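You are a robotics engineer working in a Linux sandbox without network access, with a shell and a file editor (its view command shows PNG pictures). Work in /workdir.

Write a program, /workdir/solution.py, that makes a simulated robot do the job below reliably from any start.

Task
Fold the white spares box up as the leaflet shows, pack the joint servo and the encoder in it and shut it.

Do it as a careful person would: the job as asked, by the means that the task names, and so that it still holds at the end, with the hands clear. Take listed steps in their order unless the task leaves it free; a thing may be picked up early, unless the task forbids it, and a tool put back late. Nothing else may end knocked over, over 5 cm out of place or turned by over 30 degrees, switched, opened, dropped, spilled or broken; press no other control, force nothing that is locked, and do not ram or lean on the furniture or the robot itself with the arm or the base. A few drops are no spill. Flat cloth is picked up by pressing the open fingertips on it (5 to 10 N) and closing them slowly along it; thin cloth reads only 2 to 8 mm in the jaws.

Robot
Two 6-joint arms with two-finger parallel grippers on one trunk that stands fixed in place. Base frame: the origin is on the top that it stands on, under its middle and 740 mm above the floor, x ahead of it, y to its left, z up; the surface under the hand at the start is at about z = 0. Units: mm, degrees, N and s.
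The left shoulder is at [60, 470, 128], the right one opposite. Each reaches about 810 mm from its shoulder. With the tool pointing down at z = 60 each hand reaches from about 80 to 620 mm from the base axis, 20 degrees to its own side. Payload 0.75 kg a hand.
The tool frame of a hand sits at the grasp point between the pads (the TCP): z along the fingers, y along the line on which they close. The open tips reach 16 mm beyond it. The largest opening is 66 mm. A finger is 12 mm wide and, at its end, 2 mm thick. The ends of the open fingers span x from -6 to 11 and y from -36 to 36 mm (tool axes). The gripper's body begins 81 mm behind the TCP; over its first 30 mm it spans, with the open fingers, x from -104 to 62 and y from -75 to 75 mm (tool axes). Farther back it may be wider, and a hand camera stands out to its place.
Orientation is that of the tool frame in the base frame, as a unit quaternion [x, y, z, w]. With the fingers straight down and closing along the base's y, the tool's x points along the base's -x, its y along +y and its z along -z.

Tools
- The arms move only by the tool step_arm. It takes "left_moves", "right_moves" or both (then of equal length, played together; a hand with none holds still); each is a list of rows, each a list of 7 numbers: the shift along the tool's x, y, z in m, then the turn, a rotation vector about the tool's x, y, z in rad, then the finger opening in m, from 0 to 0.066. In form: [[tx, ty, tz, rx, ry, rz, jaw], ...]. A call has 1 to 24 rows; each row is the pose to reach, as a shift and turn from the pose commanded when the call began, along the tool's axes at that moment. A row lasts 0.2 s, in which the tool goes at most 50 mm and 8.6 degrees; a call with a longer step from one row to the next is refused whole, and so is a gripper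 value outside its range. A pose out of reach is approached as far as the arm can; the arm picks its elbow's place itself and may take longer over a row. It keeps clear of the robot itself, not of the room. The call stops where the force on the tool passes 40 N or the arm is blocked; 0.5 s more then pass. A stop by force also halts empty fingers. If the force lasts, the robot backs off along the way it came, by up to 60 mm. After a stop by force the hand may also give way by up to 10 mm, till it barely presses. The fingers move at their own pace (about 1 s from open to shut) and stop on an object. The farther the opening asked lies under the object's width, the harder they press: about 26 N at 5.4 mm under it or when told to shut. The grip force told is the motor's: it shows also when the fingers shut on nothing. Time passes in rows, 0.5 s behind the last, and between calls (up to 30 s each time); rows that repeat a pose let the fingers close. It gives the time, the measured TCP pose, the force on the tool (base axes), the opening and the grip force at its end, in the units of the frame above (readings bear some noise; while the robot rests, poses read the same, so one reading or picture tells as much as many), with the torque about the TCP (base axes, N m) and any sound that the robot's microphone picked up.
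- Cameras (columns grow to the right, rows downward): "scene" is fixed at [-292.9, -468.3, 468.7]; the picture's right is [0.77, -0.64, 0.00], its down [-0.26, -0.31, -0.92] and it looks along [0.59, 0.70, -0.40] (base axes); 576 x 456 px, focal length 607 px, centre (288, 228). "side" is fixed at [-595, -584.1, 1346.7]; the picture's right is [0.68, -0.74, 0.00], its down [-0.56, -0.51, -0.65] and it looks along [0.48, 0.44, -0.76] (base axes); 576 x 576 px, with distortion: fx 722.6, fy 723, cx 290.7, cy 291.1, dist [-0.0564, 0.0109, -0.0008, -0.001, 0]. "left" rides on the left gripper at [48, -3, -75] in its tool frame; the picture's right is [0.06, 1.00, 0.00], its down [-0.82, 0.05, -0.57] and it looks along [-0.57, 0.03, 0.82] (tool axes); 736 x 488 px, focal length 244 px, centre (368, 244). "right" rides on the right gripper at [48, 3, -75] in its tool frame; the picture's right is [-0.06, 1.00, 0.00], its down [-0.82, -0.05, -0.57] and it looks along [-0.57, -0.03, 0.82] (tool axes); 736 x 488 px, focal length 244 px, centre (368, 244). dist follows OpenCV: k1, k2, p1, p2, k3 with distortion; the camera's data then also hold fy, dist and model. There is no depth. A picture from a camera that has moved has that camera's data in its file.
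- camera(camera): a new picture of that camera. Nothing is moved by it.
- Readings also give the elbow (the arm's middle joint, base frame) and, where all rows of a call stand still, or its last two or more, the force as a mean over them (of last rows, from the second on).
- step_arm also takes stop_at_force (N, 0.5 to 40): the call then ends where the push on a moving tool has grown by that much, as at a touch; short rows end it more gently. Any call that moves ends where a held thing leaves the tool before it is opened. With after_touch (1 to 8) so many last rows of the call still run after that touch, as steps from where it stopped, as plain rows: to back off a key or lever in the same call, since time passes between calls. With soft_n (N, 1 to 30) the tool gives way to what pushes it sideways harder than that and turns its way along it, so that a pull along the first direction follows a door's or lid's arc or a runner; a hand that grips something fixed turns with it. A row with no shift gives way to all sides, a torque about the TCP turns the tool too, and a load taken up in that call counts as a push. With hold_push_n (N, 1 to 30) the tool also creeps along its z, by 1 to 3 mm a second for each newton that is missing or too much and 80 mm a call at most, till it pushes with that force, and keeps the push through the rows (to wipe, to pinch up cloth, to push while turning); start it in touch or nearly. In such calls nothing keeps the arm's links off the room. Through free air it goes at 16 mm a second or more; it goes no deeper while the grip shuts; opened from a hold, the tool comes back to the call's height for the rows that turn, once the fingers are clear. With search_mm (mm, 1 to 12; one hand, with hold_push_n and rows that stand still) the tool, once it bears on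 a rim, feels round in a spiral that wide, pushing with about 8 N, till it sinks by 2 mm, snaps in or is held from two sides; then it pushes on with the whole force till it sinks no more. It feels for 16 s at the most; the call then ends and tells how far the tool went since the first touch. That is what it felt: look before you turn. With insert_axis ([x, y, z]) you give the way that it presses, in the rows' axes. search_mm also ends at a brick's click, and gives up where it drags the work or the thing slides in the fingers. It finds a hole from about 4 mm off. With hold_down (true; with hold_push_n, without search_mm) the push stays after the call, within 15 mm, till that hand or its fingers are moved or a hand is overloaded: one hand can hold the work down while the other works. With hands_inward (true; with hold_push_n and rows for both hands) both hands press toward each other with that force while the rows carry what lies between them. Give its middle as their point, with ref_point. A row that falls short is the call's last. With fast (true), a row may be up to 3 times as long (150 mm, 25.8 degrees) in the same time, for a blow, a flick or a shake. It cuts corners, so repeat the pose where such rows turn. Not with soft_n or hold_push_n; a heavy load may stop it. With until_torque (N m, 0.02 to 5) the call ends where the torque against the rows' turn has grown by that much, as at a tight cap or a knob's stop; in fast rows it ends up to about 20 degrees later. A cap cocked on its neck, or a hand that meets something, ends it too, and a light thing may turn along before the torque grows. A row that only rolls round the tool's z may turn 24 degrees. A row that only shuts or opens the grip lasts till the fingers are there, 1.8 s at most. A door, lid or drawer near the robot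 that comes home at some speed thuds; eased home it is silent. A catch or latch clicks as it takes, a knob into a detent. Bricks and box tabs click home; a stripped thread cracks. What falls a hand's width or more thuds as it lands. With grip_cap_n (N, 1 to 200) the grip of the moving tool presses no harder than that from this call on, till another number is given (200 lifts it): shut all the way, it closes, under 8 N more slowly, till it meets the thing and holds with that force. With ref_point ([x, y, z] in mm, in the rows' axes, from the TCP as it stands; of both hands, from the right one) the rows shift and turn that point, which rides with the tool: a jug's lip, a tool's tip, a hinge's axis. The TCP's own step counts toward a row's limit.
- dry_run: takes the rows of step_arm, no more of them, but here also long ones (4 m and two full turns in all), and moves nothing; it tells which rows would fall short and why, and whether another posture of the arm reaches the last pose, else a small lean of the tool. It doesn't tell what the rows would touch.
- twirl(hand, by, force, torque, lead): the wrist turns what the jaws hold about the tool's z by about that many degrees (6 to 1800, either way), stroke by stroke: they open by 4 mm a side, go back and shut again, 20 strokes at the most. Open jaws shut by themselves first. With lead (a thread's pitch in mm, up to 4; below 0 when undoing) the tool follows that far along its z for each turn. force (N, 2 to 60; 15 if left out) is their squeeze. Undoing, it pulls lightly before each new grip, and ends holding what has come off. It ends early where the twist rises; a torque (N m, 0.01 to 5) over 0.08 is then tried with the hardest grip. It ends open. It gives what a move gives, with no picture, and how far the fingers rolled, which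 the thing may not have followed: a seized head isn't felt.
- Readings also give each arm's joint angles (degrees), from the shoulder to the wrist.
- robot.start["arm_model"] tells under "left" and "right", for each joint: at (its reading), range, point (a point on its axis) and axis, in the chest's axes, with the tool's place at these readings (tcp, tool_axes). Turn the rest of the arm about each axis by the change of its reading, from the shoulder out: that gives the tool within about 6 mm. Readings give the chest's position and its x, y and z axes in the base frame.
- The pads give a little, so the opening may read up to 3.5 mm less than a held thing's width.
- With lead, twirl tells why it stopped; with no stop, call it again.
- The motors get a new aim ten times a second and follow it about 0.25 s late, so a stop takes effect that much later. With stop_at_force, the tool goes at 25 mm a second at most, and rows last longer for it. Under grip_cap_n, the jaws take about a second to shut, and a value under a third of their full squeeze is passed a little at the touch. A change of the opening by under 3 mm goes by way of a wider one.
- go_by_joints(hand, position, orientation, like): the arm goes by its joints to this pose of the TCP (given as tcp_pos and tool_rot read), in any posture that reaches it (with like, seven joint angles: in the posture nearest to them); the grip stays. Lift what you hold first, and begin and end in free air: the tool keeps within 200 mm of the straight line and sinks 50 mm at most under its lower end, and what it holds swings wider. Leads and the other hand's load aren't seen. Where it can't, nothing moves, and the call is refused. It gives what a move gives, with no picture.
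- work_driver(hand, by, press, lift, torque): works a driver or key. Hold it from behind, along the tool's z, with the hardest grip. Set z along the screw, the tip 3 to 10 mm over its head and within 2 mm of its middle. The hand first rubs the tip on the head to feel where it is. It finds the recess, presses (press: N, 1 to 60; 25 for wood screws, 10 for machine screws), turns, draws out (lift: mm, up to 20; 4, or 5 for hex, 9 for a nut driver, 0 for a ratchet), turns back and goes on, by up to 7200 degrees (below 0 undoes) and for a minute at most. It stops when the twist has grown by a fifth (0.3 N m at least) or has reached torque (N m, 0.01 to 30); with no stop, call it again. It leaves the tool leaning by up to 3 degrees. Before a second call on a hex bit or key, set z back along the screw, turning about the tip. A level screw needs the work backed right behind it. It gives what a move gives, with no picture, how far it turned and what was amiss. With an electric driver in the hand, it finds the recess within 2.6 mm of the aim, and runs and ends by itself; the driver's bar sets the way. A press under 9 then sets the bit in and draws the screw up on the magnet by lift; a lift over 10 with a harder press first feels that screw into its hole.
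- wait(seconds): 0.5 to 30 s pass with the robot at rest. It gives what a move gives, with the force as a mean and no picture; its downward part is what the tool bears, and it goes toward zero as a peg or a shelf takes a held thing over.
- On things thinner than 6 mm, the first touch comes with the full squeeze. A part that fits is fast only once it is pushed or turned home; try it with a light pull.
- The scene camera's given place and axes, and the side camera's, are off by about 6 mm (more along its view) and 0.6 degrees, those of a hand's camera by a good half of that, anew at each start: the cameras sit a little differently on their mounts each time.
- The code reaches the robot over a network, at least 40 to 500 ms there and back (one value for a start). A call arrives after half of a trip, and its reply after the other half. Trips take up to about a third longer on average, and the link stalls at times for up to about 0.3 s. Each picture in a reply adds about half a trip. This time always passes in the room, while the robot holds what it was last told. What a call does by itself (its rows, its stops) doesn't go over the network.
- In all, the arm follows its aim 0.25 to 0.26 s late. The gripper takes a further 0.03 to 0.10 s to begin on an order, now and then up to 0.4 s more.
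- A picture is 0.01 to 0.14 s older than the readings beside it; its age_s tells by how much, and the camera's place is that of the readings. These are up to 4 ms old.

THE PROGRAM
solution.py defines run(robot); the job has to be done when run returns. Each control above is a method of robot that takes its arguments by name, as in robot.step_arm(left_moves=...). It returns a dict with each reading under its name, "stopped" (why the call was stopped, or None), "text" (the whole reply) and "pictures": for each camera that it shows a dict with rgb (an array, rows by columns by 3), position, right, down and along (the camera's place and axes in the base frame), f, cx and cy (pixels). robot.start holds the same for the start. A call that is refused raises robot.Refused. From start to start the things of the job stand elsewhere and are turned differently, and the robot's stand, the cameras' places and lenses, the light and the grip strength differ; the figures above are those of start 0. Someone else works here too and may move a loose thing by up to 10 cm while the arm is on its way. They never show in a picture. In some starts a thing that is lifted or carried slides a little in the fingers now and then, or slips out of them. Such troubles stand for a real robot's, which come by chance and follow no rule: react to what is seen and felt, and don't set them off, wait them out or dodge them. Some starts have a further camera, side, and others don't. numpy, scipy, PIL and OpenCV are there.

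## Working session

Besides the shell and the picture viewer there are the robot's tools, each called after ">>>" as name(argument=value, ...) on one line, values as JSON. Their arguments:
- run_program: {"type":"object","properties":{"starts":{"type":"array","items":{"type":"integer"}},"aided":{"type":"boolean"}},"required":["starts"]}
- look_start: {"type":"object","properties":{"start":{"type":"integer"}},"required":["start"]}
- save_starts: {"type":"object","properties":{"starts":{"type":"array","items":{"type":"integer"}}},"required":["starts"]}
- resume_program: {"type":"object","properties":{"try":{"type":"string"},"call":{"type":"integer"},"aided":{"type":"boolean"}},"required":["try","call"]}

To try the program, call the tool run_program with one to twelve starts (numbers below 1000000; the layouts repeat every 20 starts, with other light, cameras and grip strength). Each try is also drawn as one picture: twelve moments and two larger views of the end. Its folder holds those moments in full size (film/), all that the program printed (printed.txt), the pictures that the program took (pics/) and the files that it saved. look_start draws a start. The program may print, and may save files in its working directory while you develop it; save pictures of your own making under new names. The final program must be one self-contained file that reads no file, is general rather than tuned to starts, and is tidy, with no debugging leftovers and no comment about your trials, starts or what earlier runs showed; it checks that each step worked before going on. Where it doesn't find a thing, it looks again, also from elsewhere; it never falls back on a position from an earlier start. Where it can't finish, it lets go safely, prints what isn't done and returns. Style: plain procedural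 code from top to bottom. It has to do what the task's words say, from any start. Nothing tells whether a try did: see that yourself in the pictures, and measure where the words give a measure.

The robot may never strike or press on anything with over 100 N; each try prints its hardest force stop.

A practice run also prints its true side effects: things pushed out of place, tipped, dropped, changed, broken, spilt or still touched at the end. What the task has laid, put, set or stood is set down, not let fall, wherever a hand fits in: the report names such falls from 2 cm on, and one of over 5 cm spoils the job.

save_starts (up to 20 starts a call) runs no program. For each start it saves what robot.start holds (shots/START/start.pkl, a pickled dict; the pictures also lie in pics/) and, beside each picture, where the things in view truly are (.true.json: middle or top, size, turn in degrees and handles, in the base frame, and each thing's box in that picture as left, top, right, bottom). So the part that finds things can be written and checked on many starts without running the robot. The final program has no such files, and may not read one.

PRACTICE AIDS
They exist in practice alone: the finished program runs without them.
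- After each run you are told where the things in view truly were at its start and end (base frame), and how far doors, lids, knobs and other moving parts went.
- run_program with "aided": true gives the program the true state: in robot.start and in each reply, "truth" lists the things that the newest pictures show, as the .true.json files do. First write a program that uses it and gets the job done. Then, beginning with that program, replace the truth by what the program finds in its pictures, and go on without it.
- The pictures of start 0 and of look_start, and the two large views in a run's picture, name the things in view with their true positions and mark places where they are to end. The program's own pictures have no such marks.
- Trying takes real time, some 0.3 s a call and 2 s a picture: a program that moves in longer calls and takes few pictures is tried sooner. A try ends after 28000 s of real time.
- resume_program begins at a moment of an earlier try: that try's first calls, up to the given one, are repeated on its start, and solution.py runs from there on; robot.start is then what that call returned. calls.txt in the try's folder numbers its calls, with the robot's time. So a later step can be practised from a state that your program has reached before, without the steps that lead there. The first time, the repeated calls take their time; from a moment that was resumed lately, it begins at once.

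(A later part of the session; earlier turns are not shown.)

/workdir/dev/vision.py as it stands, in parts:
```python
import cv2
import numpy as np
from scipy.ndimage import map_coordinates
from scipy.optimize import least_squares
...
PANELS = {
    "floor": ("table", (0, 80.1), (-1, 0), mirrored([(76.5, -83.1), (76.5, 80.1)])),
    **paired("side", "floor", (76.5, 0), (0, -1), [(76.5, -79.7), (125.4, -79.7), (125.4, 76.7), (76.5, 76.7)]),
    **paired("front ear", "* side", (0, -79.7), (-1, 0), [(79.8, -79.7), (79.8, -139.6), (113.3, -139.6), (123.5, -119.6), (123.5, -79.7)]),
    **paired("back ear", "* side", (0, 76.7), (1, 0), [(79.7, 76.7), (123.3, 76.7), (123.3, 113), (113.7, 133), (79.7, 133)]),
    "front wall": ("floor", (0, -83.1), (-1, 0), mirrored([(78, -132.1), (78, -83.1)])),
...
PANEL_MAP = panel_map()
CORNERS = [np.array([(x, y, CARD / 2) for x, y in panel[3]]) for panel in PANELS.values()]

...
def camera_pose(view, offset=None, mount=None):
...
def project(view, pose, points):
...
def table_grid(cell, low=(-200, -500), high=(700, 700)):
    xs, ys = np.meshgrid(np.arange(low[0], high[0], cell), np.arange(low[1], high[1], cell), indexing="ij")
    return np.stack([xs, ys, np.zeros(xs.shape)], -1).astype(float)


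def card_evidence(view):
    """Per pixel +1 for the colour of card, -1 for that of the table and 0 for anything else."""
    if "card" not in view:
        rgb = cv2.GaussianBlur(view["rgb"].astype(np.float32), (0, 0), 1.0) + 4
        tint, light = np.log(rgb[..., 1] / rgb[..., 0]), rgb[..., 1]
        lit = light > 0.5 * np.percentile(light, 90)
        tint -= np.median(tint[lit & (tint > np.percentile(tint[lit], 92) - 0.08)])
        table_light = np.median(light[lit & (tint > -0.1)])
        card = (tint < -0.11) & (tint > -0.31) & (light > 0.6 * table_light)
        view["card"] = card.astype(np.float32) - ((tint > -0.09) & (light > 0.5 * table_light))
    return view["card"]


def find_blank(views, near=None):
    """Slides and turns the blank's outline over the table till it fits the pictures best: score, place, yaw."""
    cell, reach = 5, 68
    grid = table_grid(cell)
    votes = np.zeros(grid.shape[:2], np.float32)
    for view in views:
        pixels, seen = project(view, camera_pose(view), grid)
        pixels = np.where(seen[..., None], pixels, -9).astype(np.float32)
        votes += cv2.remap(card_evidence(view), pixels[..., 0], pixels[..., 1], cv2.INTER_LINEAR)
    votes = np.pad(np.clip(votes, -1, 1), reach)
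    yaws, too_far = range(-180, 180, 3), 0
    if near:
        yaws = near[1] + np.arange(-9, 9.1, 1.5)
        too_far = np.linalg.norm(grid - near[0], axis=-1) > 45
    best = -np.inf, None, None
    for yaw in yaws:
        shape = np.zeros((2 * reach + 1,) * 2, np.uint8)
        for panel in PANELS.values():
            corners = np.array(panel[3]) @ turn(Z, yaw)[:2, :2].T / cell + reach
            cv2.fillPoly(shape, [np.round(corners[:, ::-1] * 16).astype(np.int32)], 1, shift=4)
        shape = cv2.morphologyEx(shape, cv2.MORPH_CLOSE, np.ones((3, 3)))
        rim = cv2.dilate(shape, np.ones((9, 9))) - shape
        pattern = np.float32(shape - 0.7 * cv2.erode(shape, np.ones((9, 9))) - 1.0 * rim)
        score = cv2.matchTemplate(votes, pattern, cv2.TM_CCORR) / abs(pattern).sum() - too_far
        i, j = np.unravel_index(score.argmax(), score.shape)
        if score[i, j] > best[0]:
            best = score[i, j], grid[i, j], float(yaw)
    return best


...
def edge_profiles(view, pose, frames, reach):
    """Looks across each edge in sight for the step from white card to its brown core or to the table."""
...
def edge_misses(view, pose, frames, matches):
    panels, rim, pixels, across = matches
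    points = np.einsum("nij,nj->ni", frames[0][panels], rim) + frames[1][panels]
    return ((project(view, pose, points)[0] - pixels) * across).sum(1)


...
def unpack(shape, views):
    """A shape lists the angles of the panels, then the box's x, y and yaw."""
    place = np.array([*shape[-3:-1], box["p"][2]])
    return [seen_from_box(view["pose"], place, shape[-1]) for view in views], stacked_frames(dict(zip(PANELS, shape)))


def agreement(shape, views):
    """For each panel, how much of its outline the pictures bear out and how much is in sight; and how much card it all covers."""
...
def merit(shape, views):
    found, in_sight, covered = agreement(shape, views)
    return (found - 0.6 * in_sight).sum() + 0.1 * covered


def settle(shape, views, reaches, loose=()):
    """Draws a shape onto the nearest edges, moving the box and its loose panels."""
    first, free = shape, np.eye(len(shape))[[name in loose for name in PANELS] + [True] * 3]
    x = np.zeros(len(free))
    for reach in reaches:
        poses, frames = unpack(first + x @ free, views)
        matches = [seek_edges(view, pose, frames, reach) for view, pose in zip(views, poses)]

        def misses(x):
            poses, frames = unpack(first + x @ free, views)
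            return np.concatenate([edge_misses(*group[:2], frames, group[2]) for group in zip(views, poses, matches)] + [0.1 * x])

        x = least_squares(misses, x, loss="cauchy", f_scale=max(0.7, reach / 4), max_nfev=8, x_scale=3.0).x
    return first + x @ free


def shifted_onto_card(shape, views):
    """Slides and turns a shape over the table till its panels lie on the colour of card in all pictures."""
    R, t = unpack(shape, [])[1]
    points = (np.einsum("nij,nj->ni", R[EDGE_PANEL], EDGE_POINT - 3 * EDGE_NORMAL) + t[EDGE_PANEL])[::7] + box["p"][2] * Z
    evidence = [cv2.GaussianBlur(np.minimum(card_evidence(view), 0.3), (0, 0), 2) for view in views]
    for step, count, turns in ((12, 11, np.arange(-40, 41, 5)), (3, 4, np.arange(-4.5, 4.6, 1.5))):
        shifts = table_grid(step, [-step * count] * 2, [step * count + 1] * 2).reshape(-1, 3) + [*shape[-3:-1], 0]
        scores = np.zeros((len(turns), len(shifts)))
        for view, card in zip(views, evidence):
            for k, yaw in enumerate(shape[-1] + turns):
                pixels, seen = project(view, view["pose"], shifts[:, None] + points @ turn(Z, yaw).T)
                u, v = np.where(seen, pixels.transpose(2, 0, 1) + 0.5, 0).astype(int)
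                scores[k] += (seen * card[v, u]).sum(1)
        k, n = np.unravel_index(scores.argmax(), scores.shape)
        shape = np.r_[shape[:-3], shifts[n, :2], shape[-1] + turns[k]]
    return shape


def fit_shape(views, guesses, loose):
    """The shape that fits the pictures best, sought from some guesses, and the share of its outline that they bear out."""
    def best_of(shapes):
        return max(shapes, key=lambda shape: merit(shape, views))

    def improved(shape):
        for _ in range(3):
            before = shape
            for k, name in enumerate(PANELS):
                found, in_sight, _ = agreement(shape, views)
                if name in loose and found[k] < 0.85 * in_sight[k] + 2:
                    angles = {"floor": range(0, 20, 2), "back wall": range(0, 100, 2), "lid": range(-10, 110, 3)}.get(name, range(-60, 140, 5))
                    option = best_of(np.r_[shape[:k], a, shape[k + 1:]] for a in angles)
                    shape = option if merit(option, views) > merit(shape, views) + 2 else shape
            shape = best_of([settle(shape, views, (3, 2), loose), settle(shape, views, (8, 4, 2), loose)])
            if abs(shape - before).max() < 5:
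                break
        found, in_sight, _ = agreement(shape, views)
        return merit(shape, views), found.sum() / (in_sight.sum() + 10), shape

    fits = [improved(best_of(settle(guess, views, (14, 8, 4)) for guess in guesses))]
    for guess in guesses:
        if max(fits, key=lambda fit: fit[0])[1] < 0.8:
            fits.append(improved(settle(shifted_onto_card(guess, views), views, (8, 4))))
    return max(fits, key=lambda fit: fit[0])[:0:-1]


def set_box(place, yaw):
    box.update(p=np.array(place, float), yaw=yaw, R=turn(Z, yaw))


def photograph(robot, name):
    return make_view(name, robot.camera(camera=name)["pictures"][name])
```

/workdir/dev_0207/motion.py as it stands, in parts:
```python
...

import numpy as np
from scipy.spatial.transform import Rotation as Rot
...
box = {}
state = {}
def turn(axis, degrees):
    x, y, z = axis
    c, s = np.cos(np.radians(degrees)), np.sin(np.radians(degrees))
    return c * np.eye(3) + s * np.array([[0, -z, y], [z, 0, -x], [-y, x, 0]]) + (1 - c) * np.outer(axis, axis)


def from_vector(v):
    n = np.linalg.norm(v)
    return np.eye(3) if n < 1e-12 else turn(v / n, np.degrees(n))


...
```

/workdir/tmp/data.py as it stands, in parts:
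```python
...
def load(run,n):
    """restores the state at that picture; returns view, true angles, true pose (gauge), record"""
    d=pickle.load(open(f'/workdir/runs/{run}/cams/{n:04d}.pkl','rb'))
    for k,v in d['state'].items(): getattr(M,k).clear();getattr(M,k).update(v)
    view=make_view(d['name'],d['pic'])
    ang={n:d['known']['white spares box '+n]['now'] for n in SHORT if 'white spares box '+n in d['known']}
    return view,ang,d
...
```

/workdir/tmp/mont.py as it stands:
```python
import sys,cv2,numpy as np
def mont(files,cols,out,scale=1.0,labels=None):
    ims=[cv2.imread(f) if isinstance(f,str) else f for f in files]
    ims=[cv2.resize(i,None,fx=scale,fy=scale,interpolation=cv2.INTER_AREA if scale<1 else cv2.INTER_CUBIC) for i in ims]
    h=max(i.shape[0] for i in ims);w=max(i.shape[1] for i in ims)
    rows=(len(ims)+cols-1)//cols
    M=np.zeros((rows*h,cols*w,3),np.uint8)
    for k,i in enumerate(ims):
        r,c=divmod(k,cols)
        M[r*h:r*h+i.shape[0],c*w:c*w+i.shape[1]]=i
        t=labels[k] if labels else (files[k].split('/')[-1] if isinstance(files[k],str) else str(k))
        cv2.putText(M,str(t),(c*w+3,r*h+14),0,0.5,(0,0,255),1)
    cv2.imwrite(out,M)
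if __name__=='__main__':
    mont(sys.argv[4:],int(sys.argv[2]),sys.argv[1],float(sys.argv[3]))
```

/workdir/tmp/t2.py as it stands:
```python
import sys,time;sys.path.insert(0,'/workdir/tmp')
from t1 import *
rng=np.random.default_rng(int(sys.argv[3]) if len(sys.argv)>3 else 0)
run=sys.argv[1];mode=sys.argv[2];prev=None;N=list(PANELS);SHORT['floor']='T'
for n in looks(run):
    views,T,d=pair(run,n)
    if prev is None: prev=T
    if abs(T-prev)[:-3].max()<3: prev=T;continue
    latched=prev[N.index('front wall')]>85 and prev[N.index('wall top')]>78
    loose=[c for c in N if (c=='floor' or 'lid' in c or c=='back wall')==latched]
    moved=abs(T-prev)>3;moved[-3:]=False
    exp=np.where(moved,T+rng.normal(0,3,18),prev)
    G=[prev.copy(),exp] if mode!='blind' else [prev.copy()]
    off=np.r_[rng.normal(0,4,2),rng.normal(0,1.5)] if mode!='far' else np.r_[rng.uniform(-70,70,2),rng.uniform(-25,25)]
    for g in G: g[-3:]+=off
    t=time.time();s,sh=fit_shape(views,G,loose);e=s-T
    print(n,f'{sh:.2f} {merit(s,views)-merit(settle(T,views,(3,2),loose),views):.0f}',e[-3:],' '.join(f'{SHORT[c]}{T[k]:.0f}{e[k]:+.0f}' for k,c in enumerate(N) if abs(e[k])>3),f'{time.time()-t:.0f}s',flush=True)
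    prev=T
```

```bash
cd /workdir; python - <<'E'
s=open('dev/vision.py').read()
s=s.replace('''def shifted_onto_card(''','''def shifted_onto_edges(shape, views, firm):
    """Tries all small slides and turns of the box at once, for the one that lays most edges of its firm panels on edges seen."""
    moves = np.stack(np.meshgrid(*[np.arange(-15, 15.1, 1.5)] * 2, np.arange(-5, 5.1, 1)), -1).reshape(-1, 3)
    poses, frames = unpack(shape, views)
    nudged = [unpack(shape + np.r_[np.zeros(len(PANELS)), nudge], views)[0] for nudge in np.eye(3)]
    votes = -0.3 * np.linalg.norm(moves * [1, 1, 2], axis=1)
    for k, view in enumerate(views):
        *edges, steps = edge_profiles(view, poses[k], frames, 24)
        *matches, length, drop = [part[np.isin(edges[0], firm)][::2] for part in edges]
        rates = np.array([edge_misses(view, others[k], frames, matches) for others in nudged])
        evidence = np.clip(maximum_filter1d(drop, 3, axis=1) / 0.1, 0, 1) * np.minimum(length, 1.2)[:, None]
        votes += evidence[np.arange(len(drop)), np.clip(2 * (moves @ rates - steps[0]) + 0.5, 0, len(steps) - 1).astype(int)].sum(1)
    return shape + np.r_[np.zeros(len(PANELS)), moves[votes.argmax()]]


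def shifted_onto_card(''')
s=s.replace('import map_coordinates','import map_coordinates, maximum_filter1d')
a=s.index('def fit_shape');b=s.index('def set_box')
s=s[:a]+'''def fit_shape(views, guesses, loose):
    """The shape that fits the pictures best, sought from some guesses, and the share of its outline that they bear out."""
    firm = [k for k, name in enumerate(PANELS) if name not in loose or name == "floor"]

    def best_of(shapes):
        return max(shapes, key=lambda shape: merit(shape, views))

    def improved(shape):
        for _ in range(3):
            before = shape = best_of([settle(shape, views, reaches, loose) for reaches in ((3, 2), (8, 4, 2))])
            for k, name in enumerate(PANELS):
                if name in loose:
                    found, in_sight, _ = agreement(shape, views)
                    if found[k] < 0.7 * in_sight[k]:
                        option = best_of(np.r_[shape[:k], a, shape[k + 1:]] for a in SWING[k])
                        shape = option if merit(option, views) > merit(shape, views) + 2 else shape
            if shape is before:
                break
        found, in_sight, _ = agreement(shape, views)
        return merit(shape, views), found.sum() / (in_sight.sum() + 10), shape

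    placed = shifted_onto_edges(guesses[0], views, firm)[-3:]
    fits = []
    for guess in sorted([np.r_[guess[:-3], placed] for guess in guesses], key=lambda guess: -merit(guess, views)):
        if not fits or max(fits, key=lambda fit: fit[0])[1] < 0.88:
            fits.append(improved(guess))
    for guess in guesses:
        if max(fits, key=lambda fit: fit[0])[1] < 0.75:
            fits.append(improved(shifted_onto_edges(shifted_onto_card(guess, views), views, firm)))
    return max(fits, key=lambda fit: fit[0])[:0:-1]


'''+s[b:]
s=s.replace('''CORNERS = [''','''SWING = [range(0, 21, 2) if name == "floor" else range(0, 100, 2) if name == "back wall" else range(-9, 110, 3) if name == "lid" else
         range(-70 if "ear" in name else -15 if "lid" in name else 0, 131, 5) for name in PANELS]
CORNERS = [''')
s=s.replace('''    return first + x @ free


def shifted_onto_edges''','''    return np.r_[np.clip((first + x @ free)[:-3], [swing[0] for swing in SWING], [swing[-1] for swing in SWING]), (first + x @ free)[-3:]]


def shifted_onto_edges''')
open('dev/vision.py','w').write(s)
E
export OMP_NUM_THREADS=1 OPENBLAS_NUM_THREADS=1; (python tmp/t2.py 059_start9 norm > tmp/o1; python tmp/t2.py 059_start2 norm >> tmp/o1) & (python -m cProfile -s tottime tmp/t2.py 059_start4 norm |head -28| cut -c1-150 > tmp/o2;python tmp/t2.py 059_start19 far >> tmp/o2); wait; cat tmp/o1; echo; cat tmp/o2
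```

```text
112 0.96 1 [-0.2  0.5 -0.1]  2s
133 0.96 1 [0.5 0.5 0. ] LBE-32-4 2s
153 0.96 -1 [0.1 0.2 0.1] LFE-36+4 2s
173 0.96 0 [ 0.2  0.4 -0. ]  2s
206 0.95 -0 [0.3 0.7 0.3] RFE89-4 WT52-4 IW40+3 2s
228 0.92 -27 [-0.2  0.4  0.1] LS91+6 RFE84-4 LFE88-5 LBE84-4 IW30-4 43s
242 0.95 -1 [-0.1 -0.1  0.3] WT27+3 IW30-4 10s
263 0.92 -16 [-0.   0.2  0.1] LS89-89 LBE84-19 49s
125 0.96 0 [0.  0.6 0.4] LBE0+7 2s
146 0.95 -3 [0.3 0.6 0.4] LFE-36+4 LBE-31-7 2s
166 0.95 1 [0.  0.4 0.4]  2s
186 0.95 0 [0.3 0.2 0.1]  2s
217 0.89 0 [0.3 1.2 0.3] LFE90+7 7s
227 0.91 110 [-0.9 -0.1  0.2] T0+9 BW14+4 LID-1-5 LW0-4 1s
238 0.83 -8 [-0.6  1.1  0.3] T0+5 LID7-3 FL1-6 6s
257 0.87 6 [-0.6  1.1  0.3] T0+4 LID5-3 FL-2+5 6s
268 0.89 0 [-0.3  0.6  0.3] T0+4 LID6-4 2s
326 0.84 23 [ 1.8 -0.5  0.5] LBE89+5 18s

125 0.95 0 [ 0.5 -0.2  0.1] LS0+7 3s
146 0.95 0 [0.  0.3 0. ]  2s
166 0.93 -8 [-0.1 -0.1  0.1] LFE-37-5 2s
186 0.93 0 [ 0.2 -0.2  0.1]  2s
217 0.92 1 [-0.2  0.3  0.3]  2s
227 0.91 8 [-0.8  0.6 -0.4]  2s
238 0.87 -6 [-0.2  0.5 -0.2] FL1-6 4s
257 0.92 10 [-0.8  1.  -0.3] FL-4+4 5s
268 0.92 -1 [-0.6  0.4 -0.1]  4s
316 0.90 -3 [2.  0.5 0.1] LBE89+5 2s
         4761032 function calls (4743343 primitive calls) in 31.929 seconds

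   Ordered by: internal time

   ncalls  tottime  percall  cumtime  percall filename:lineno(function)
   129953    4.375    0.000    7.490    0.000 motion.py:20(turn)
     7619    2.911    0.000   10.886    0.001 vision.py:37(panel_frames)
    18612    2.403    0.000    3.445    0.000 vision.py:107(project)
     1192    2.176    0.002    3.291    0.003 vision.py:178(edges_in_sight)
   106444    1.466    0.000    1.466    0.000 {method 'reduce' of 'numpy.ufunc' objects}
   395031    1.390    0.000    1.394    0.000 {built-in method numpy.array}
   244383    1.330    0.000    1.870    0.000 _twodim_base_impl.py:176(eye)
   131145    1.278    0.000    1.553    0.000 numeric.py:910(outer)
    17976    1.018    0.000    2.005    0.000 vision.py:46(inside)
     1192    0.993    0.001    0.993    0.001 {built-in method scipy.ndimage._nd_image.geometric_transform}
    14044    0.933    0.000    4.213    0.000 vision.py:228(edge_misses)
     1192    0.734    0.001    6.541    0.005 vision.py:199(edge_profiles)
    21196    0.731    0.000    0.731    0.000 {built-in method numpy._core._multiarray_umath.c_einsum}
112 0.95 0 [0.2 0.4 0.3] LS0+5 LFE0+11 37s
133 0.95 -0 [-0.   0.6 -0. ] LBE-31-9 6s
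153 0.96 1 [0.  0.3 0.2]  42s
173 0.96 -0 [-0.2  0.5  0.1]  9s
204 0.91 4 [-0.1  1.2 -0.2] RFE90-5 LFE90-5 5s
214 0.91 -11 [-1.2  1.7 -0.3] BW15+5 LID-0-5 21s
225 0.85 -4 [-0.9  1.2 -0.3] FL1-9 13s
244 0.18 -1018 [-19.   45.5  17.4] BW40+32 RW88-38 FL-5-10 34s
255 0.43 -591 [  0.1 -24.3  -0.3] BW38-22 LID4+23 FL44-54 27s
316 0.90 5 [ 1.  -0.3 -0.1] LBE89+5 21s
```

```bash
cd /workdir; python - <<'E'
s=open('dev/motion.py').read()
s=s.replace('''    x, y, z = axis
    c, s = np.cos(np.radians(degrees)), np.sin(np.radians(degrees))
    return c * np.eye(3) + s * np.array([[0, -z, y], [z, 0, -x], [-y, x, 0]]) + (1 - c) * np.outer(axis, axis)
''','''    return cv2.Rodrigues(np.radians(degrees) * np.asarray(axis, float))[0]
''').replace('''    n = np.linalg.norm(v)
    return np.eye(3) if n < 1e-12 else turn(v / n, np.degrees(n))
''','''    return cv2.Rodrigues(np.asarray(v, float))[0]
''').replace('import numpy as np','import cv2\nimport numpy as np',1)
open('dev/motion.py','w').write(s)
E
cat > tmp/t3.py <<'E'
import sys,time;sys.path.insert(0,'/workdir/tmp')
from data import *
TN={'servo':'joint servo','encoder':'encoder'}
def true_item(d,name):
    t=next((t for t in d['truth'] if t['name']==TN[name]),None)
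    if t is None: return None
    R,sh=state.get('gauge',(np.eye(3),np.zeros(3)));yaw=t['yaw']+np.degrees(np.arctan2(R[1,0],R[0,0]))
    return R@t['centre']+sh*[1,1,0]+turn(Z,yaw)@[0,-5 if name=='servo' else -3,0],yaw,t['foot_top_z'],t['tilt']
def singles(run):
    fs=sorted(int(f[-8:-4]) for f in glob.glob(f'/workdir/runs/{run}/cams/*.pkl'))
    return [n for n in fs if n+1 not in fs and n-1 not in fs and n>25]
if __name__=='__main__':
    ims=[];lab=[]
    for run in ('059_start2','059_start4','059_start6','059_start9','059_start19','058_start0','058_start7'):
        for n in singles(run):
            v,a,d=load(run,n)
            if v['name']!='right': continue
            pose=camera_pose(v)
            for name in TN:
                t=true_item(d,name)
                if t and np.linalg.norm(t[0]-pose[0])<235:
                    g=table_grid(0.5,(-45,-45),(45,45))@turn(Z,t[1]).T+t[0]*[1,1,0]+(box['p'][2]+t[2][1])*Z
                    px=project(v,pose,g)[0].astype(np.float32)
                    im=cv2.remap(v['rgb'][...,::-1].copy(),px[...,0],px[...,1],cv2.INTER_CUBIC);cv2.circle(im,(90,90),1,(0,0,255),-1)
                    ims.append(im);lab.append(f'{run[9:]}/{n} {t[3]}')
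    mont(ims[:40],8,'tmp/m.png',1.0,lab)
E
python tmp/t3.py
```

```text
Traceback (most recent call last):
  File "/workdir/tmp/t3.py", line 20, in <module>
    t=true_item(d,name)
  File "/workdir/tmp/t3.py", line 7, in true_item
    R,sh=state.get('gauge',(np.eye(3),np.zeros(3)));yaw=t['yaw']+np.degrees(np.arctan2(R[1,0],R[0,0]))
                                                                                       ~^^^^^
IndexError: too many indices for array: array is 1-dimensional, but 2 were indexed
```

View /workdir/tmp/m.png

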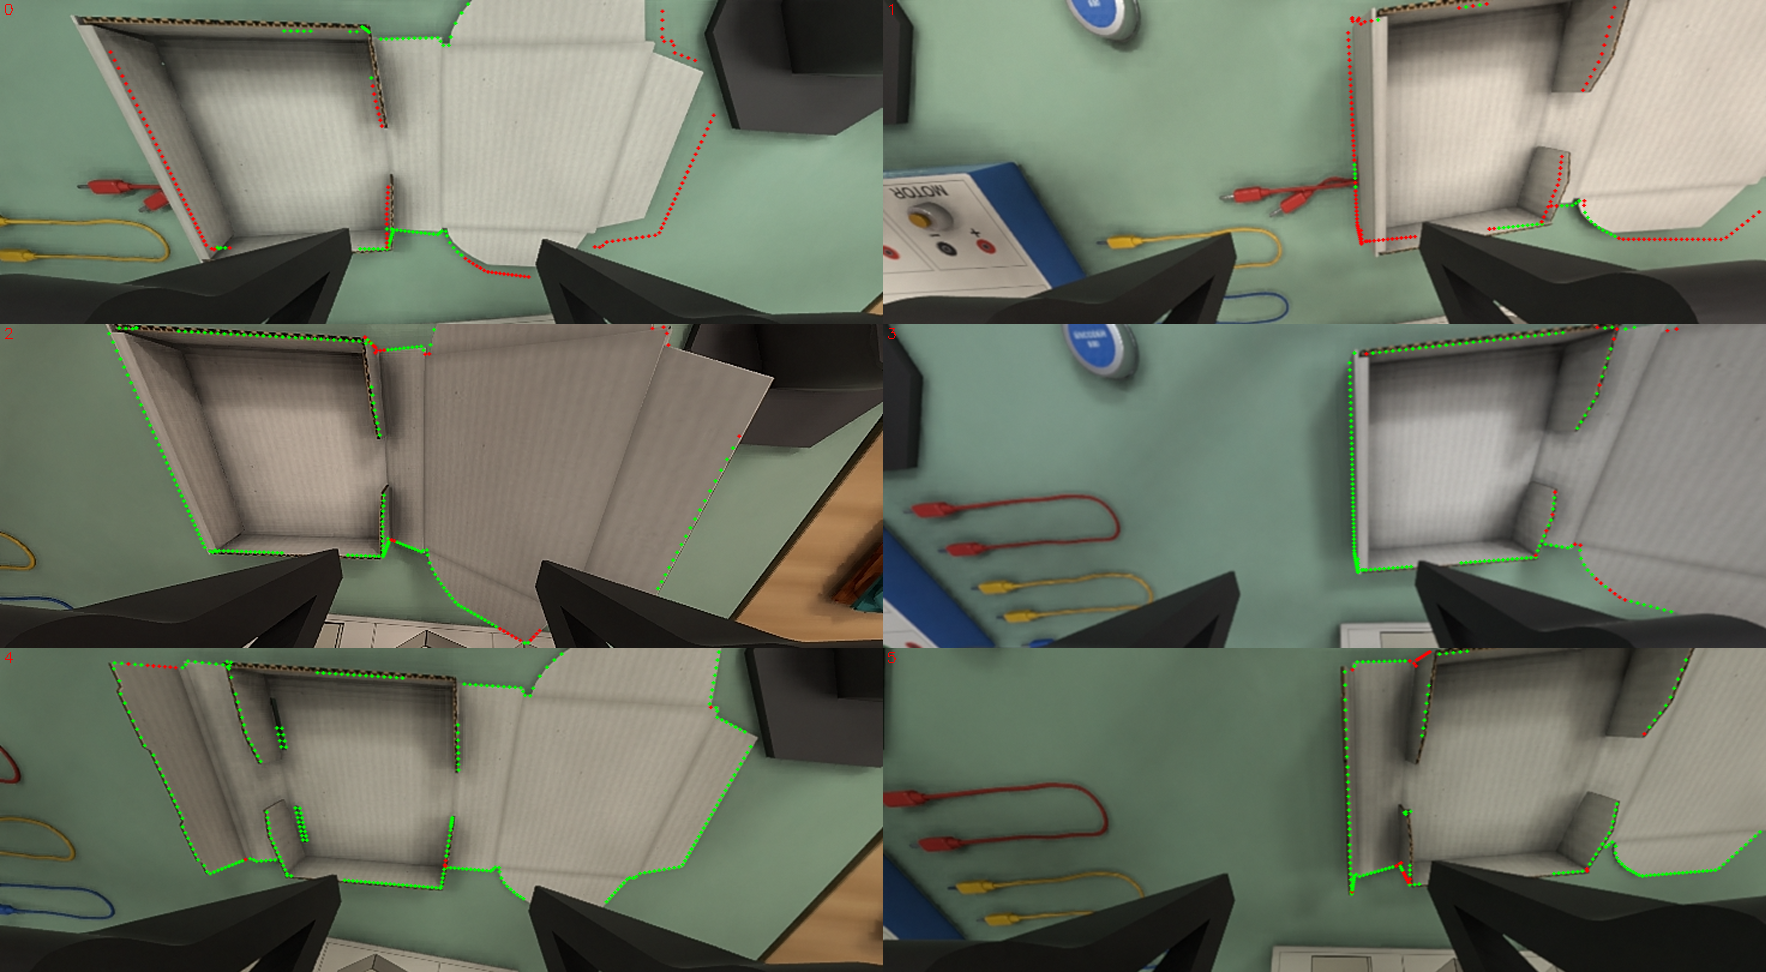

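```bash
cd /workdir; sed -i "s/,'058_start0','058_start7'//" tmp/t3.py; python tmp/t3.py
```

```text
(no output)
```

View /workdir/tmp/m.png

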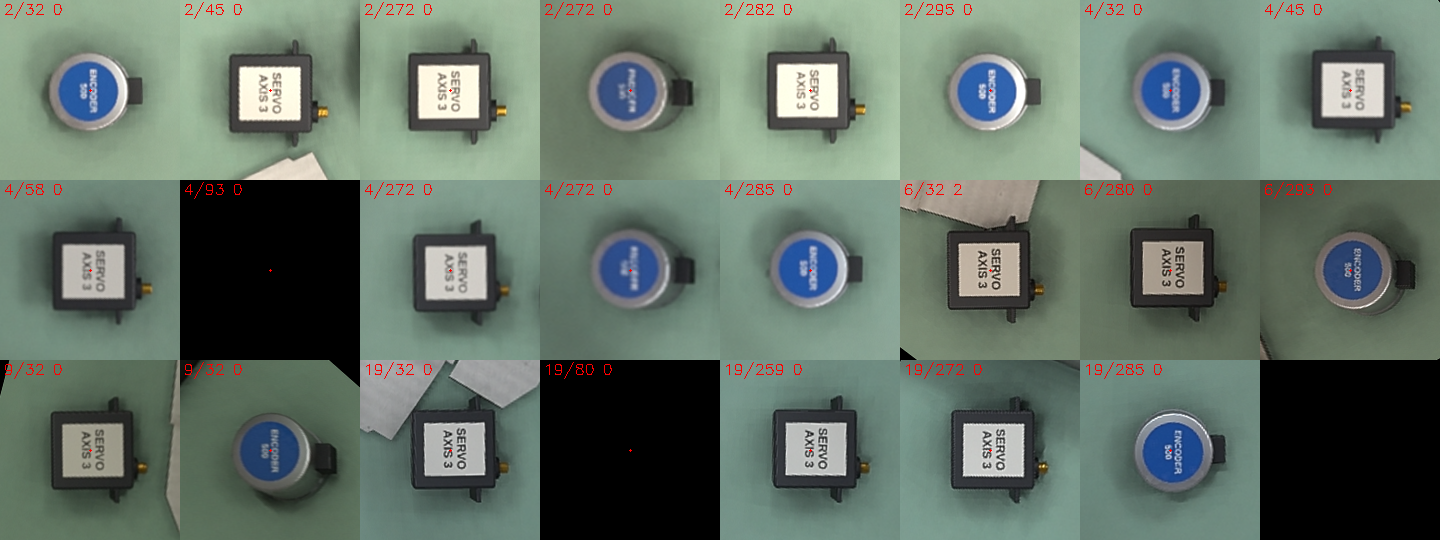

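```bash
cd /workdir
python - <<'E'
s=open('dev/vision.py').read()
a=s.index('def card_evidence');b=s.index('def find_blank')
s=s[:a]+'''def colours(view):
    """Sorts a picture's pixels by how they differ from the green table."""
    if "colours" not in view:
        rgb = cv2.GaussianBlur(view["rgb"].astype(np.float32), (0, 0), 1.0) + 4
        light = rgb[..., 1]
        lit = light > 0.5 * np.percentile(light, 90)
        green, blue = np.log(light / rgb[..., 0]), np.log(rgb[..., 2] / light)
        plain = lit & (abs(blue) < 0.4)
        table = plain & (abs(green - np.percentile(green[plain], 92)) < 0.08)
        green, blue, light = green - np.median(green[table]), blue - np.median(blue[table]), light / np.median(light[table])
        found = dict(table=(abs(green) < 0.09) & (abs(blue) < 0.15) & (light > 0.5), dark=light < 0.5,
                     white=(abs(green + 0.21) < 0.1) & (abs(blue) < 0.25) & (light > 0.6),
                     blue=(blue > 0.35) & (rgb[..., 2] > 50), warm=((green < -0.55) | (blue < -0.5)) & (rgb[..., 0] > 60))
        view["colours"] = {name: mask.astype(np.float32) for name, mask in found.items()}
        view["colours"]["card"] = view["colours"]["white"] - view["colours"]["table"]
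    return view["colours"]


def from_above(view, colour, grid):
    """How the points of a grid look in a picture; not a number where they are outside it."""
    pixels, seen = project(view, camera_pose(view), grid)
    pixels = np.where(seen[..., None], pixels, -9).astype(np.float32)
    return np.where(seen, cv2.remap(colours(view)[colour], pixels[..., 0], pixels[..., 1], cv2.INTER_LINEAR), np.nan)


'''+s[b:]
s=s.replace('''    votes = np.zeros(grid.shape[:2], np.float32)
    for view in views:
        pixels, seen = project(view, camera_pose(view), grid)
        pixels = np.where(seen[..., None], pixels, -9).astype(np.float32)
        votes += cv2.remap(card_evidence(view), pixels[..., 0], pixels[..., 1], cv2.INTER_LINEAR)
''','''    votes = np.nansum([from_above(view, "card", grid) for view in views], 0)
''')
s=s.replace('card_evidence(view)','colours(view)["card"]')
s=s.replace('''def set_box(''','''# Rings about a part's middle: colour, inner and outer radius, and the share of that colour to expect (below 0: of any other).
LABEL_UP = {"servo": (("white", 0, 12, 0.7), ("dark", 16.5, 20, 0.65), ("dark", 34, 40, -0.5)),
            "encoder": (("blue", 0, 14, 0.75), ("blue", 18, 26, -0.9), ("dark", 16, 19, -0.7))}
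TUMBLED = {"servo": (("dark", 0, 10, 0.9), ("dark", 38, 44, -0.9)),
           "encoder": (("table", 0, 10, -0.9), ("dark", 0, 10, -0.6), ("warm", 0, 10, -0.9), ("table", 32, 38, 0.7))}
# Patches that tell how a part is turned: colour, weight, and their ranges in x (on both sides) and y.
MARKS = {"servo": (("white", 3, (9, 12), (-14, 14)), ("white", -3, (15, 18), (-15, 15)), ("white", -3, (0, 13), (16, 19)),
                   ("white", -3, (0, 13), (-19, -16)), ("dark", 1, (22, 25), (12, 14)), ("dark", -1, (22, 25), (-14, 7)),
                   ("warm", 3, (7, 13), (22, 28))),
         "encoder": (("dark", 1, (0, 5), (21, 25)), ("dark", -0.5, (10, 14), (19, 23)))}


def spot_part(views, name, rings, top=20):
    """Looks for a part in the plane of its top: how well it matches, its place and its turn."""
    grid = table_grid(1.5, (-90, -420), (630, 380)) + (box["p"][2] + top) * Z
    radius = 1.5 * np.hypot(*np.mgrid[-30:31, -30:31])
    scores = []
    for view in views:
        shares = []
        for colour, inner, outer, share in rings:
            ring = np.float32((radius >= inner) & (radius <= outer))
            seen = from_above(view, colour, grid)
            hits = cv2.filter2D(np.nan_to_num(seen if share > 0 else 1 - seen), -1, ring / ring.sum())
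            shares.append(hits / abs(share))
        slant = np.linalg.norm((grid - camera_pose(view)[0])[..., :2], axis=-1) / camera_pose(view)[0][2]
        scores.append((np.minimum(np.min(shares, 0), 1) + 0.1 * np.mean(shares, 0) - 0.1) * (slant < 1.4) - 0.1 * slant)
    scores = np.array(scores)
    if rings is TUMBLED[name]:
        scores = np.sort(scores, 0)[-2:-1]
    k, i, j = np.unravel_index(scores.argmax(), scores.shape)
    yaws, fit = np.arange(-180, 180, 2.0), 0
    for colour, weight, xs, ys in MARKS[name]:
        patch = np.array([(s * x, y, 0) for s in (1, -1) for x in np.linspace(*xs, 4) for y in np.linspace(*ys, 8)])
        fit = fit + weight * np.nan_to_num(from_above(views[k], colour, grid[i, j] + np.array([patch @ turn(Z, yaw).T for yaw in yaws]))).mean(1)
    return scores[k, i, j], grid[i, j] * [1, 1, 0], yaws[gaussian_filter1d(fit, 2, mode="wrap").argmax()]


def set_box(''')
s=s.replace('import map_coordinates, maximum_filter1d','import gaussian_filter1d, map_coordinates, maximum_filter1d')
open('dev/vision.py','w').write(s)
E
cat > tmp/t4.py <<'E'
import sys,time;sys.path.insert(0,'/workdir/tmp')
from t3 import *
for run in sys.argv[1:]:
    fs=sorted(int(f[-8:-4]) for f in glob.glob(f'/workdir/runs/{run}/cams/*.pkl'))
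    o=[];miss=[];false=[]
    for n in [n for n in fs if n>25]:
        v,a,d=load(run,n)
        if v['name']!='right' or (n not in singles(run) and n<250): continue
        for name in TN:
            t=true_item(d,name);sc,p,yaw=spot_part([v],name,LABEL_UP[name])
            e=np.linalg.norm((p-t[0])[:2]) if t else 99
            if e<12: o.append(f"{name[0]}{sc:.2f}/{e:.0f}/{(yaw-t[1]+180)%360-180:.0f}")
            else: false.append((round(sc,2),n,name[0],p[:2].astype(int).tolist()))
    print(run,' '.join(o));print('  false',sorted(false)[::-1][:4],flush=True)
E
export OMP_NUM_THREADS=1 OPENBLAS_NUM_THREADS=1; time (python tmp/t4.py 059_start2 059_start4 059_start9 > tmp/o1 & python tmp/t4.py 059_start6 059_start19 > tmp/o2; wait); cat tmp/o1 tmp/o2
```

```text
059_start2 s0.81/4/13 e0.95/0/7 e1.01/0/1 s0.84/4/-179 e1.01/5/90 s1.04/2/1 e0.92/2/-20 e1.01/3/90 e1.00/5/90 s0.89/10/-93 e0.94/2/-16 s1.04/1/1 e0.97/1/2 s1.04/1/0 e0.94/1/72 s0.91/5/91 e1.01/1/0 s0.91/5/91 e0.99/3/12
  false [(np.float64(0.82), 99, 'e', [403, -280]), (np.float64(0.79), 101, 's', [42, 12]), (np.float64(0.78), 70, 'e', [369, -360]), (np.float64(0.78), 56, 'e', [369, -360])]
059_start4 e1.00/1/5 s0.85/6/91 e1.01/1/-1 e1.01/0/-4 s0.87/6/89 s0.99/2/-1 e1.01/0/10 s0.87/5/-85 s1.03/2/1 e1.01/0/-2 s0.95/10/84 e0.55/4/168 e0.93/0/14 e0.75/9/-123 e0.72/9/-117 s1.03/3/1 e0.97/1/-1 s0.79/2/-83 e0.73/9/-119 e1.01/1/-1 s0.81/2/-85 e0.99/1/12
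  false [(np.float64(0.9), 54, 's', [348, -129]), (np.float64(0.9), 28, 's', [346, -130]), (np.float64(0.89), 41, 's', [348, -130]), (np.float64(0.89), 32, 's', [349, -126])]
059_start9 s1.04/1/1 e0.96/1/-6 s0.94/10/4 e0.75/9/-10 e0.91/3/34
  false [(np.float64(0.74), 264, 's', [274, 67]), (np.float64(0.71), 88, 's', [111, -52]), (np.float64(0.7), 232, 's', [282, 15]), (np.float64(0.68), 30, 's', [628, -298])]
059_start6 s0.96/4/-94 e0.88/5/-4 e0.94/4/2 s1.04/1/-2 s1.02/4/-86 e0.94/3/4 s1.02/4/-86 e0.88/5/-6 e0.94/4/12 e0.94/0/22 s1.00/5/88 e0.88/4/-148 s0.93/4/160 e0.90/2/-14 e0.92/2/-12 e0.92/2/-12 s1.04/2/0 s0.93/1/-88 e0.91/2/-12 e0.98/2/-2 s0.88/1/-88 e0.99/1/10
  false [(np.float64(0.87), 41, 'e', [492, -331]), (np.float64(0.83), 293, 's', [571, 81]), (np.float64(0.72), 277, 's', [294, 100]), (np.float64(0.72), 80, 's', [-12, 69])]
059_start19 s1.02/2/0 e0.92/2/34 e0.98/1/14 s1.04/3/0 s1.02/6/-85 e0.92/2/34 e0.98/1/14 s1.02/4/-83 e0.92/2/36 e0.98/3/14 e0.92/3/44 e0.64/8/38 e0.95/2/176 s0.88/10/-5 s0.97/8/5 e0.94/1/20 s1.04/3/-1 s1.02/1/-2 e0.94/1/20 s1.04/1/0 e0.93/2/24 s0.93/2/-88 e0.94/1/20 e1.01/2/2 s0.94/1/-86 e0.99/2/-16
  false [(np.float64(0.87), 86, 's', [117, -214]), (np.float64(0.69), 317, 'e', [195, 64]), (np.float64(0.68), 321, 'e', [195, 64]), (np.float64(0.68), 82, 's', [214, 79])]
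real	0m38.454s
user	1m1.452s
sys	0m4.476s
```

```bash
cd /workdir; python - <<'E'
s=open('dev/vision.py').read()
a=s.index('# Rings about');b=s.index('def set_box')
s=s[:a]+'''# A patch of colour: its least width, its greatest length, the share of its bounding rectangle that it fills, and the colour around it.
LABEL_UP = {"servo": ("white", 23, 35, (0.83, 1), "dark"), "encoder": ("blue", 26, 35, (0.7, 0.87), "metal")}
TUMBLED = {"servo": ("dark", 19, 70, (0.6, 1), "lit"), "encoder": ("not table", 19, 62, (0.65, 1), "table")}
# What tells how a part is turned: a colour, its weight, and the ranges in x (on both sides) and y where it shows.
MARKS = {"servo": (("white", 2, (9, 12), (-14, 14)), ("dark", 2, (15, 18), (-18, 18)), ("dark", 1, (22, 25), (12, 14)),
                   ("dark", -1, (22, 25), (-14, 7)), ("warm", 3, (7, 13), (22, 28))),
         "encoder": (("dark", 1, (0, 5), (21, 25)), ("dark", -0.5, (10, 14), (19, 23)))}


def patches(view, grid, colour, width, length, fill, around):
    """The patches in a picture that match a description, as places in a grid of millimetres and directions of their short sides."""
    found, rim = from_above(view, colour, grid) > 0.5, np.nan_to_num(from_above(view, around, grid))
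    count, labels, stats, _ = cv2.connectedComponentsWithStats(found.astype(np.uint8))
    for k in np.flatnonzero((stats[:, 4] > 350) & (stats[:, 2:4].max(1) < 1.5 * length)):
        hull = cv2.convexHull(np.argwhere(labels == k).astype(np.float32))
        centre, sides, angle = cv2.minAreaRect(hull)
        ring = np.concatenate([np.linspace(a, b, int(np.linalg.norm(b - a)) + 1) for a, b in zip(hull[:, 0], np.roll(hull[:, 0], 1, 0))]) - centre
        ring = centre + ring * (1 + 3 / np.linalg.norm(ring, axis=1))[:, None]
        area = cv2.contourArea(hull)
        if (min(sides) + 1 > width and max(sides) + 1 < length and fill[0] < area / np.prod(sides) <= fill[1] + 0.01
                and stats[k, 4] > 0.55 * area and map_coordinates(rim, ring.T, order=1).mean() > 0.65):
            yield grid[0, 0] + [*centre, 0], angle + 90 * (sides[0] > sides[1])


def spot_part(views, name, patterns=LABEL_UP):
    """The places and turns at which a part seems to lie, those seen from nearest first."""
    grid = table_grid(1, (-90, -420), (630, 380)) + (box["p"][2] + 21) * Z
    found = []
    for view in views:
        for place, yaw in patches(view, grid, *patterns[name]):
            if patterns is LABEL_UP:
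                yaws, fit = np.arange(-180, 180, 2.0) if name == "encoder" else yaw + np.arange(0, 360, 90), 0
                for colour, weight, xs, ys in MARKS[name]:
                    mark = np.array([(s * x, y, 0) for s in (1, -1) for x in np.linspace(*xs, 4) for y in np.linspace(*ys, 8)])
                    fit = fit + weight * np.nan_to_num(from_above(view, colour, place + np.array([mark @ turn(Z, a).T for a in yaws]))).mean(1)
                yaw = yaws[gaussian_filter1d(fit, len(yaws) / 90, mode="wrap").argmax()]
            found.append((np.linalg.norm(place - camera_pose(view)[0]), dict(name=name, p=place * [1, 1, 0], yaw=yaw)))
    return [part for _, part in sorted(found, key=lambda entry: entry[0])]


'''+s[b:]
s=s.replace('''        view["colours"] = {name''','''        found.update({"lit": ~found["dark"], "not table": ~found["table"], "metal": ~found["blue"] & ~found["dark"]})
        view["colours"] = {name''')
open('dev/vision.py','w').write(s)
E
cat > tmp/t4.py <<'E'
import sys,time;sys.path.insert(0,'/workdir/tmp')
from t3 import *
import vision
pat=vision.TUMBLED if sys.argv[1]=='T' else LABEL_UP
for run in sys.argv[2:]:
    fs=sorted(int(f[-8:-4]) for f in glob.glob(f'/workdir/runs/{run}/cams/*.pkl'))
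    o=[];miss=[];false=[]
    for n in [n for n in fs if n>25]:
        v,a,d=load(run,n)
        if v['name']!='right' or (n not in singles(run) and n<250): continue
        for name in TN:
            t=true_item(d,name);ok=False
            for it in spot_part([v],name,pat):
                e=np.linalg.norm((it['p']-t[0])[:2]) if t else 99
                if e<14: ok=True;o.append(f"{name[0]}{e:.0f}/{(it['yaw']-t[1]+180)%360-180:.0f}")
                else: false.append(f"{n}{name[0]}{it['p'][:2].astype(int)}")
            if t and not ok:
                px,seen=project(v,camera_pose(v),t[0])
                if seen and 25<px[1]<170: miss.append(f'{n}{name[0]}{px.astype(int)}')
    print(run,' '.join(o));print('  false',*false[:8],'\n  miss',*miss[:8],flush=True)
E
export OMP_NUM_THREADS=1 OPENBLAS_NUM_THREADS=1; time (python tmp/t4.py L 059_start2 059_start4 059_start9 > tmp/o1 & python tmp/t4.py L 059_start6 059_start19 > tmp/o2; wait); cat tmp/o1 tmp/o2
```

```text
059_start2 e0/7 e1/1 e1/90 s1/0 e2/-20 e1/90 e1/90 e1/-12 s1/1 e1/2 s1/2 e1/70 e2/0 s3/2 e2/12
  false 
  miss 99s[52 65] 99e[147 165] 292s[469 144] 327s[467 146] 327e[477  77] 331s[471 143] 331e[481  73]
059_start4 e1/5 s2/1 e0/-3 e1/-16 s2/1 s1/-0 e1/-20 s2/-0 s2/0 e1/-2 s1/0 e2/20 s3/1 e1/-1 e1/-1 e0/10
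  false 
  miss 282s[465 155] 295s[466 157] 317s[464 156] 317e[473  87] 321s[466 155] 321e[476  87]
059_start9 s1/0 e1/-6 s3/-0 e2/34
  false 
  miss
059_start6 s1/1 e1/-8 e3/-164 s1/0 e3/-6 s1/0 e1/-8 e3/-128 s1/0 e2/-6 e4/-118 e1/-6 e1/22 e0/-14 s1/0 s1/-180 e2/-14 e3/-12 e3/-14 s2/0 s2/-2 e3/-12 e2/0 s2/-2 e1/10
  false 
  miss 325s[462 145] 325e[472  78] 329s[465 147] 329e[475  80]
059_start19 s2/0 e1/38 e2/16 s2/0 e3/32 s2/-1 e1/36 e1/16 s2/-1 e2/34 e2/16 e1/38 e3/122 e1/174 s1/89 s6/-1 e1/20 s3/-1 e2/46 s1/-1 e0/20 s2/-0 e1/24 s2/1 e0/20 e2/4 s3/-2 e1/-16
  false 
  miss 317s[455 146] 317e[463  81] 321s[459 144] 321e[468  78]
real	0m35.195s
user	0m53.682s
sys	0m6.149s
```

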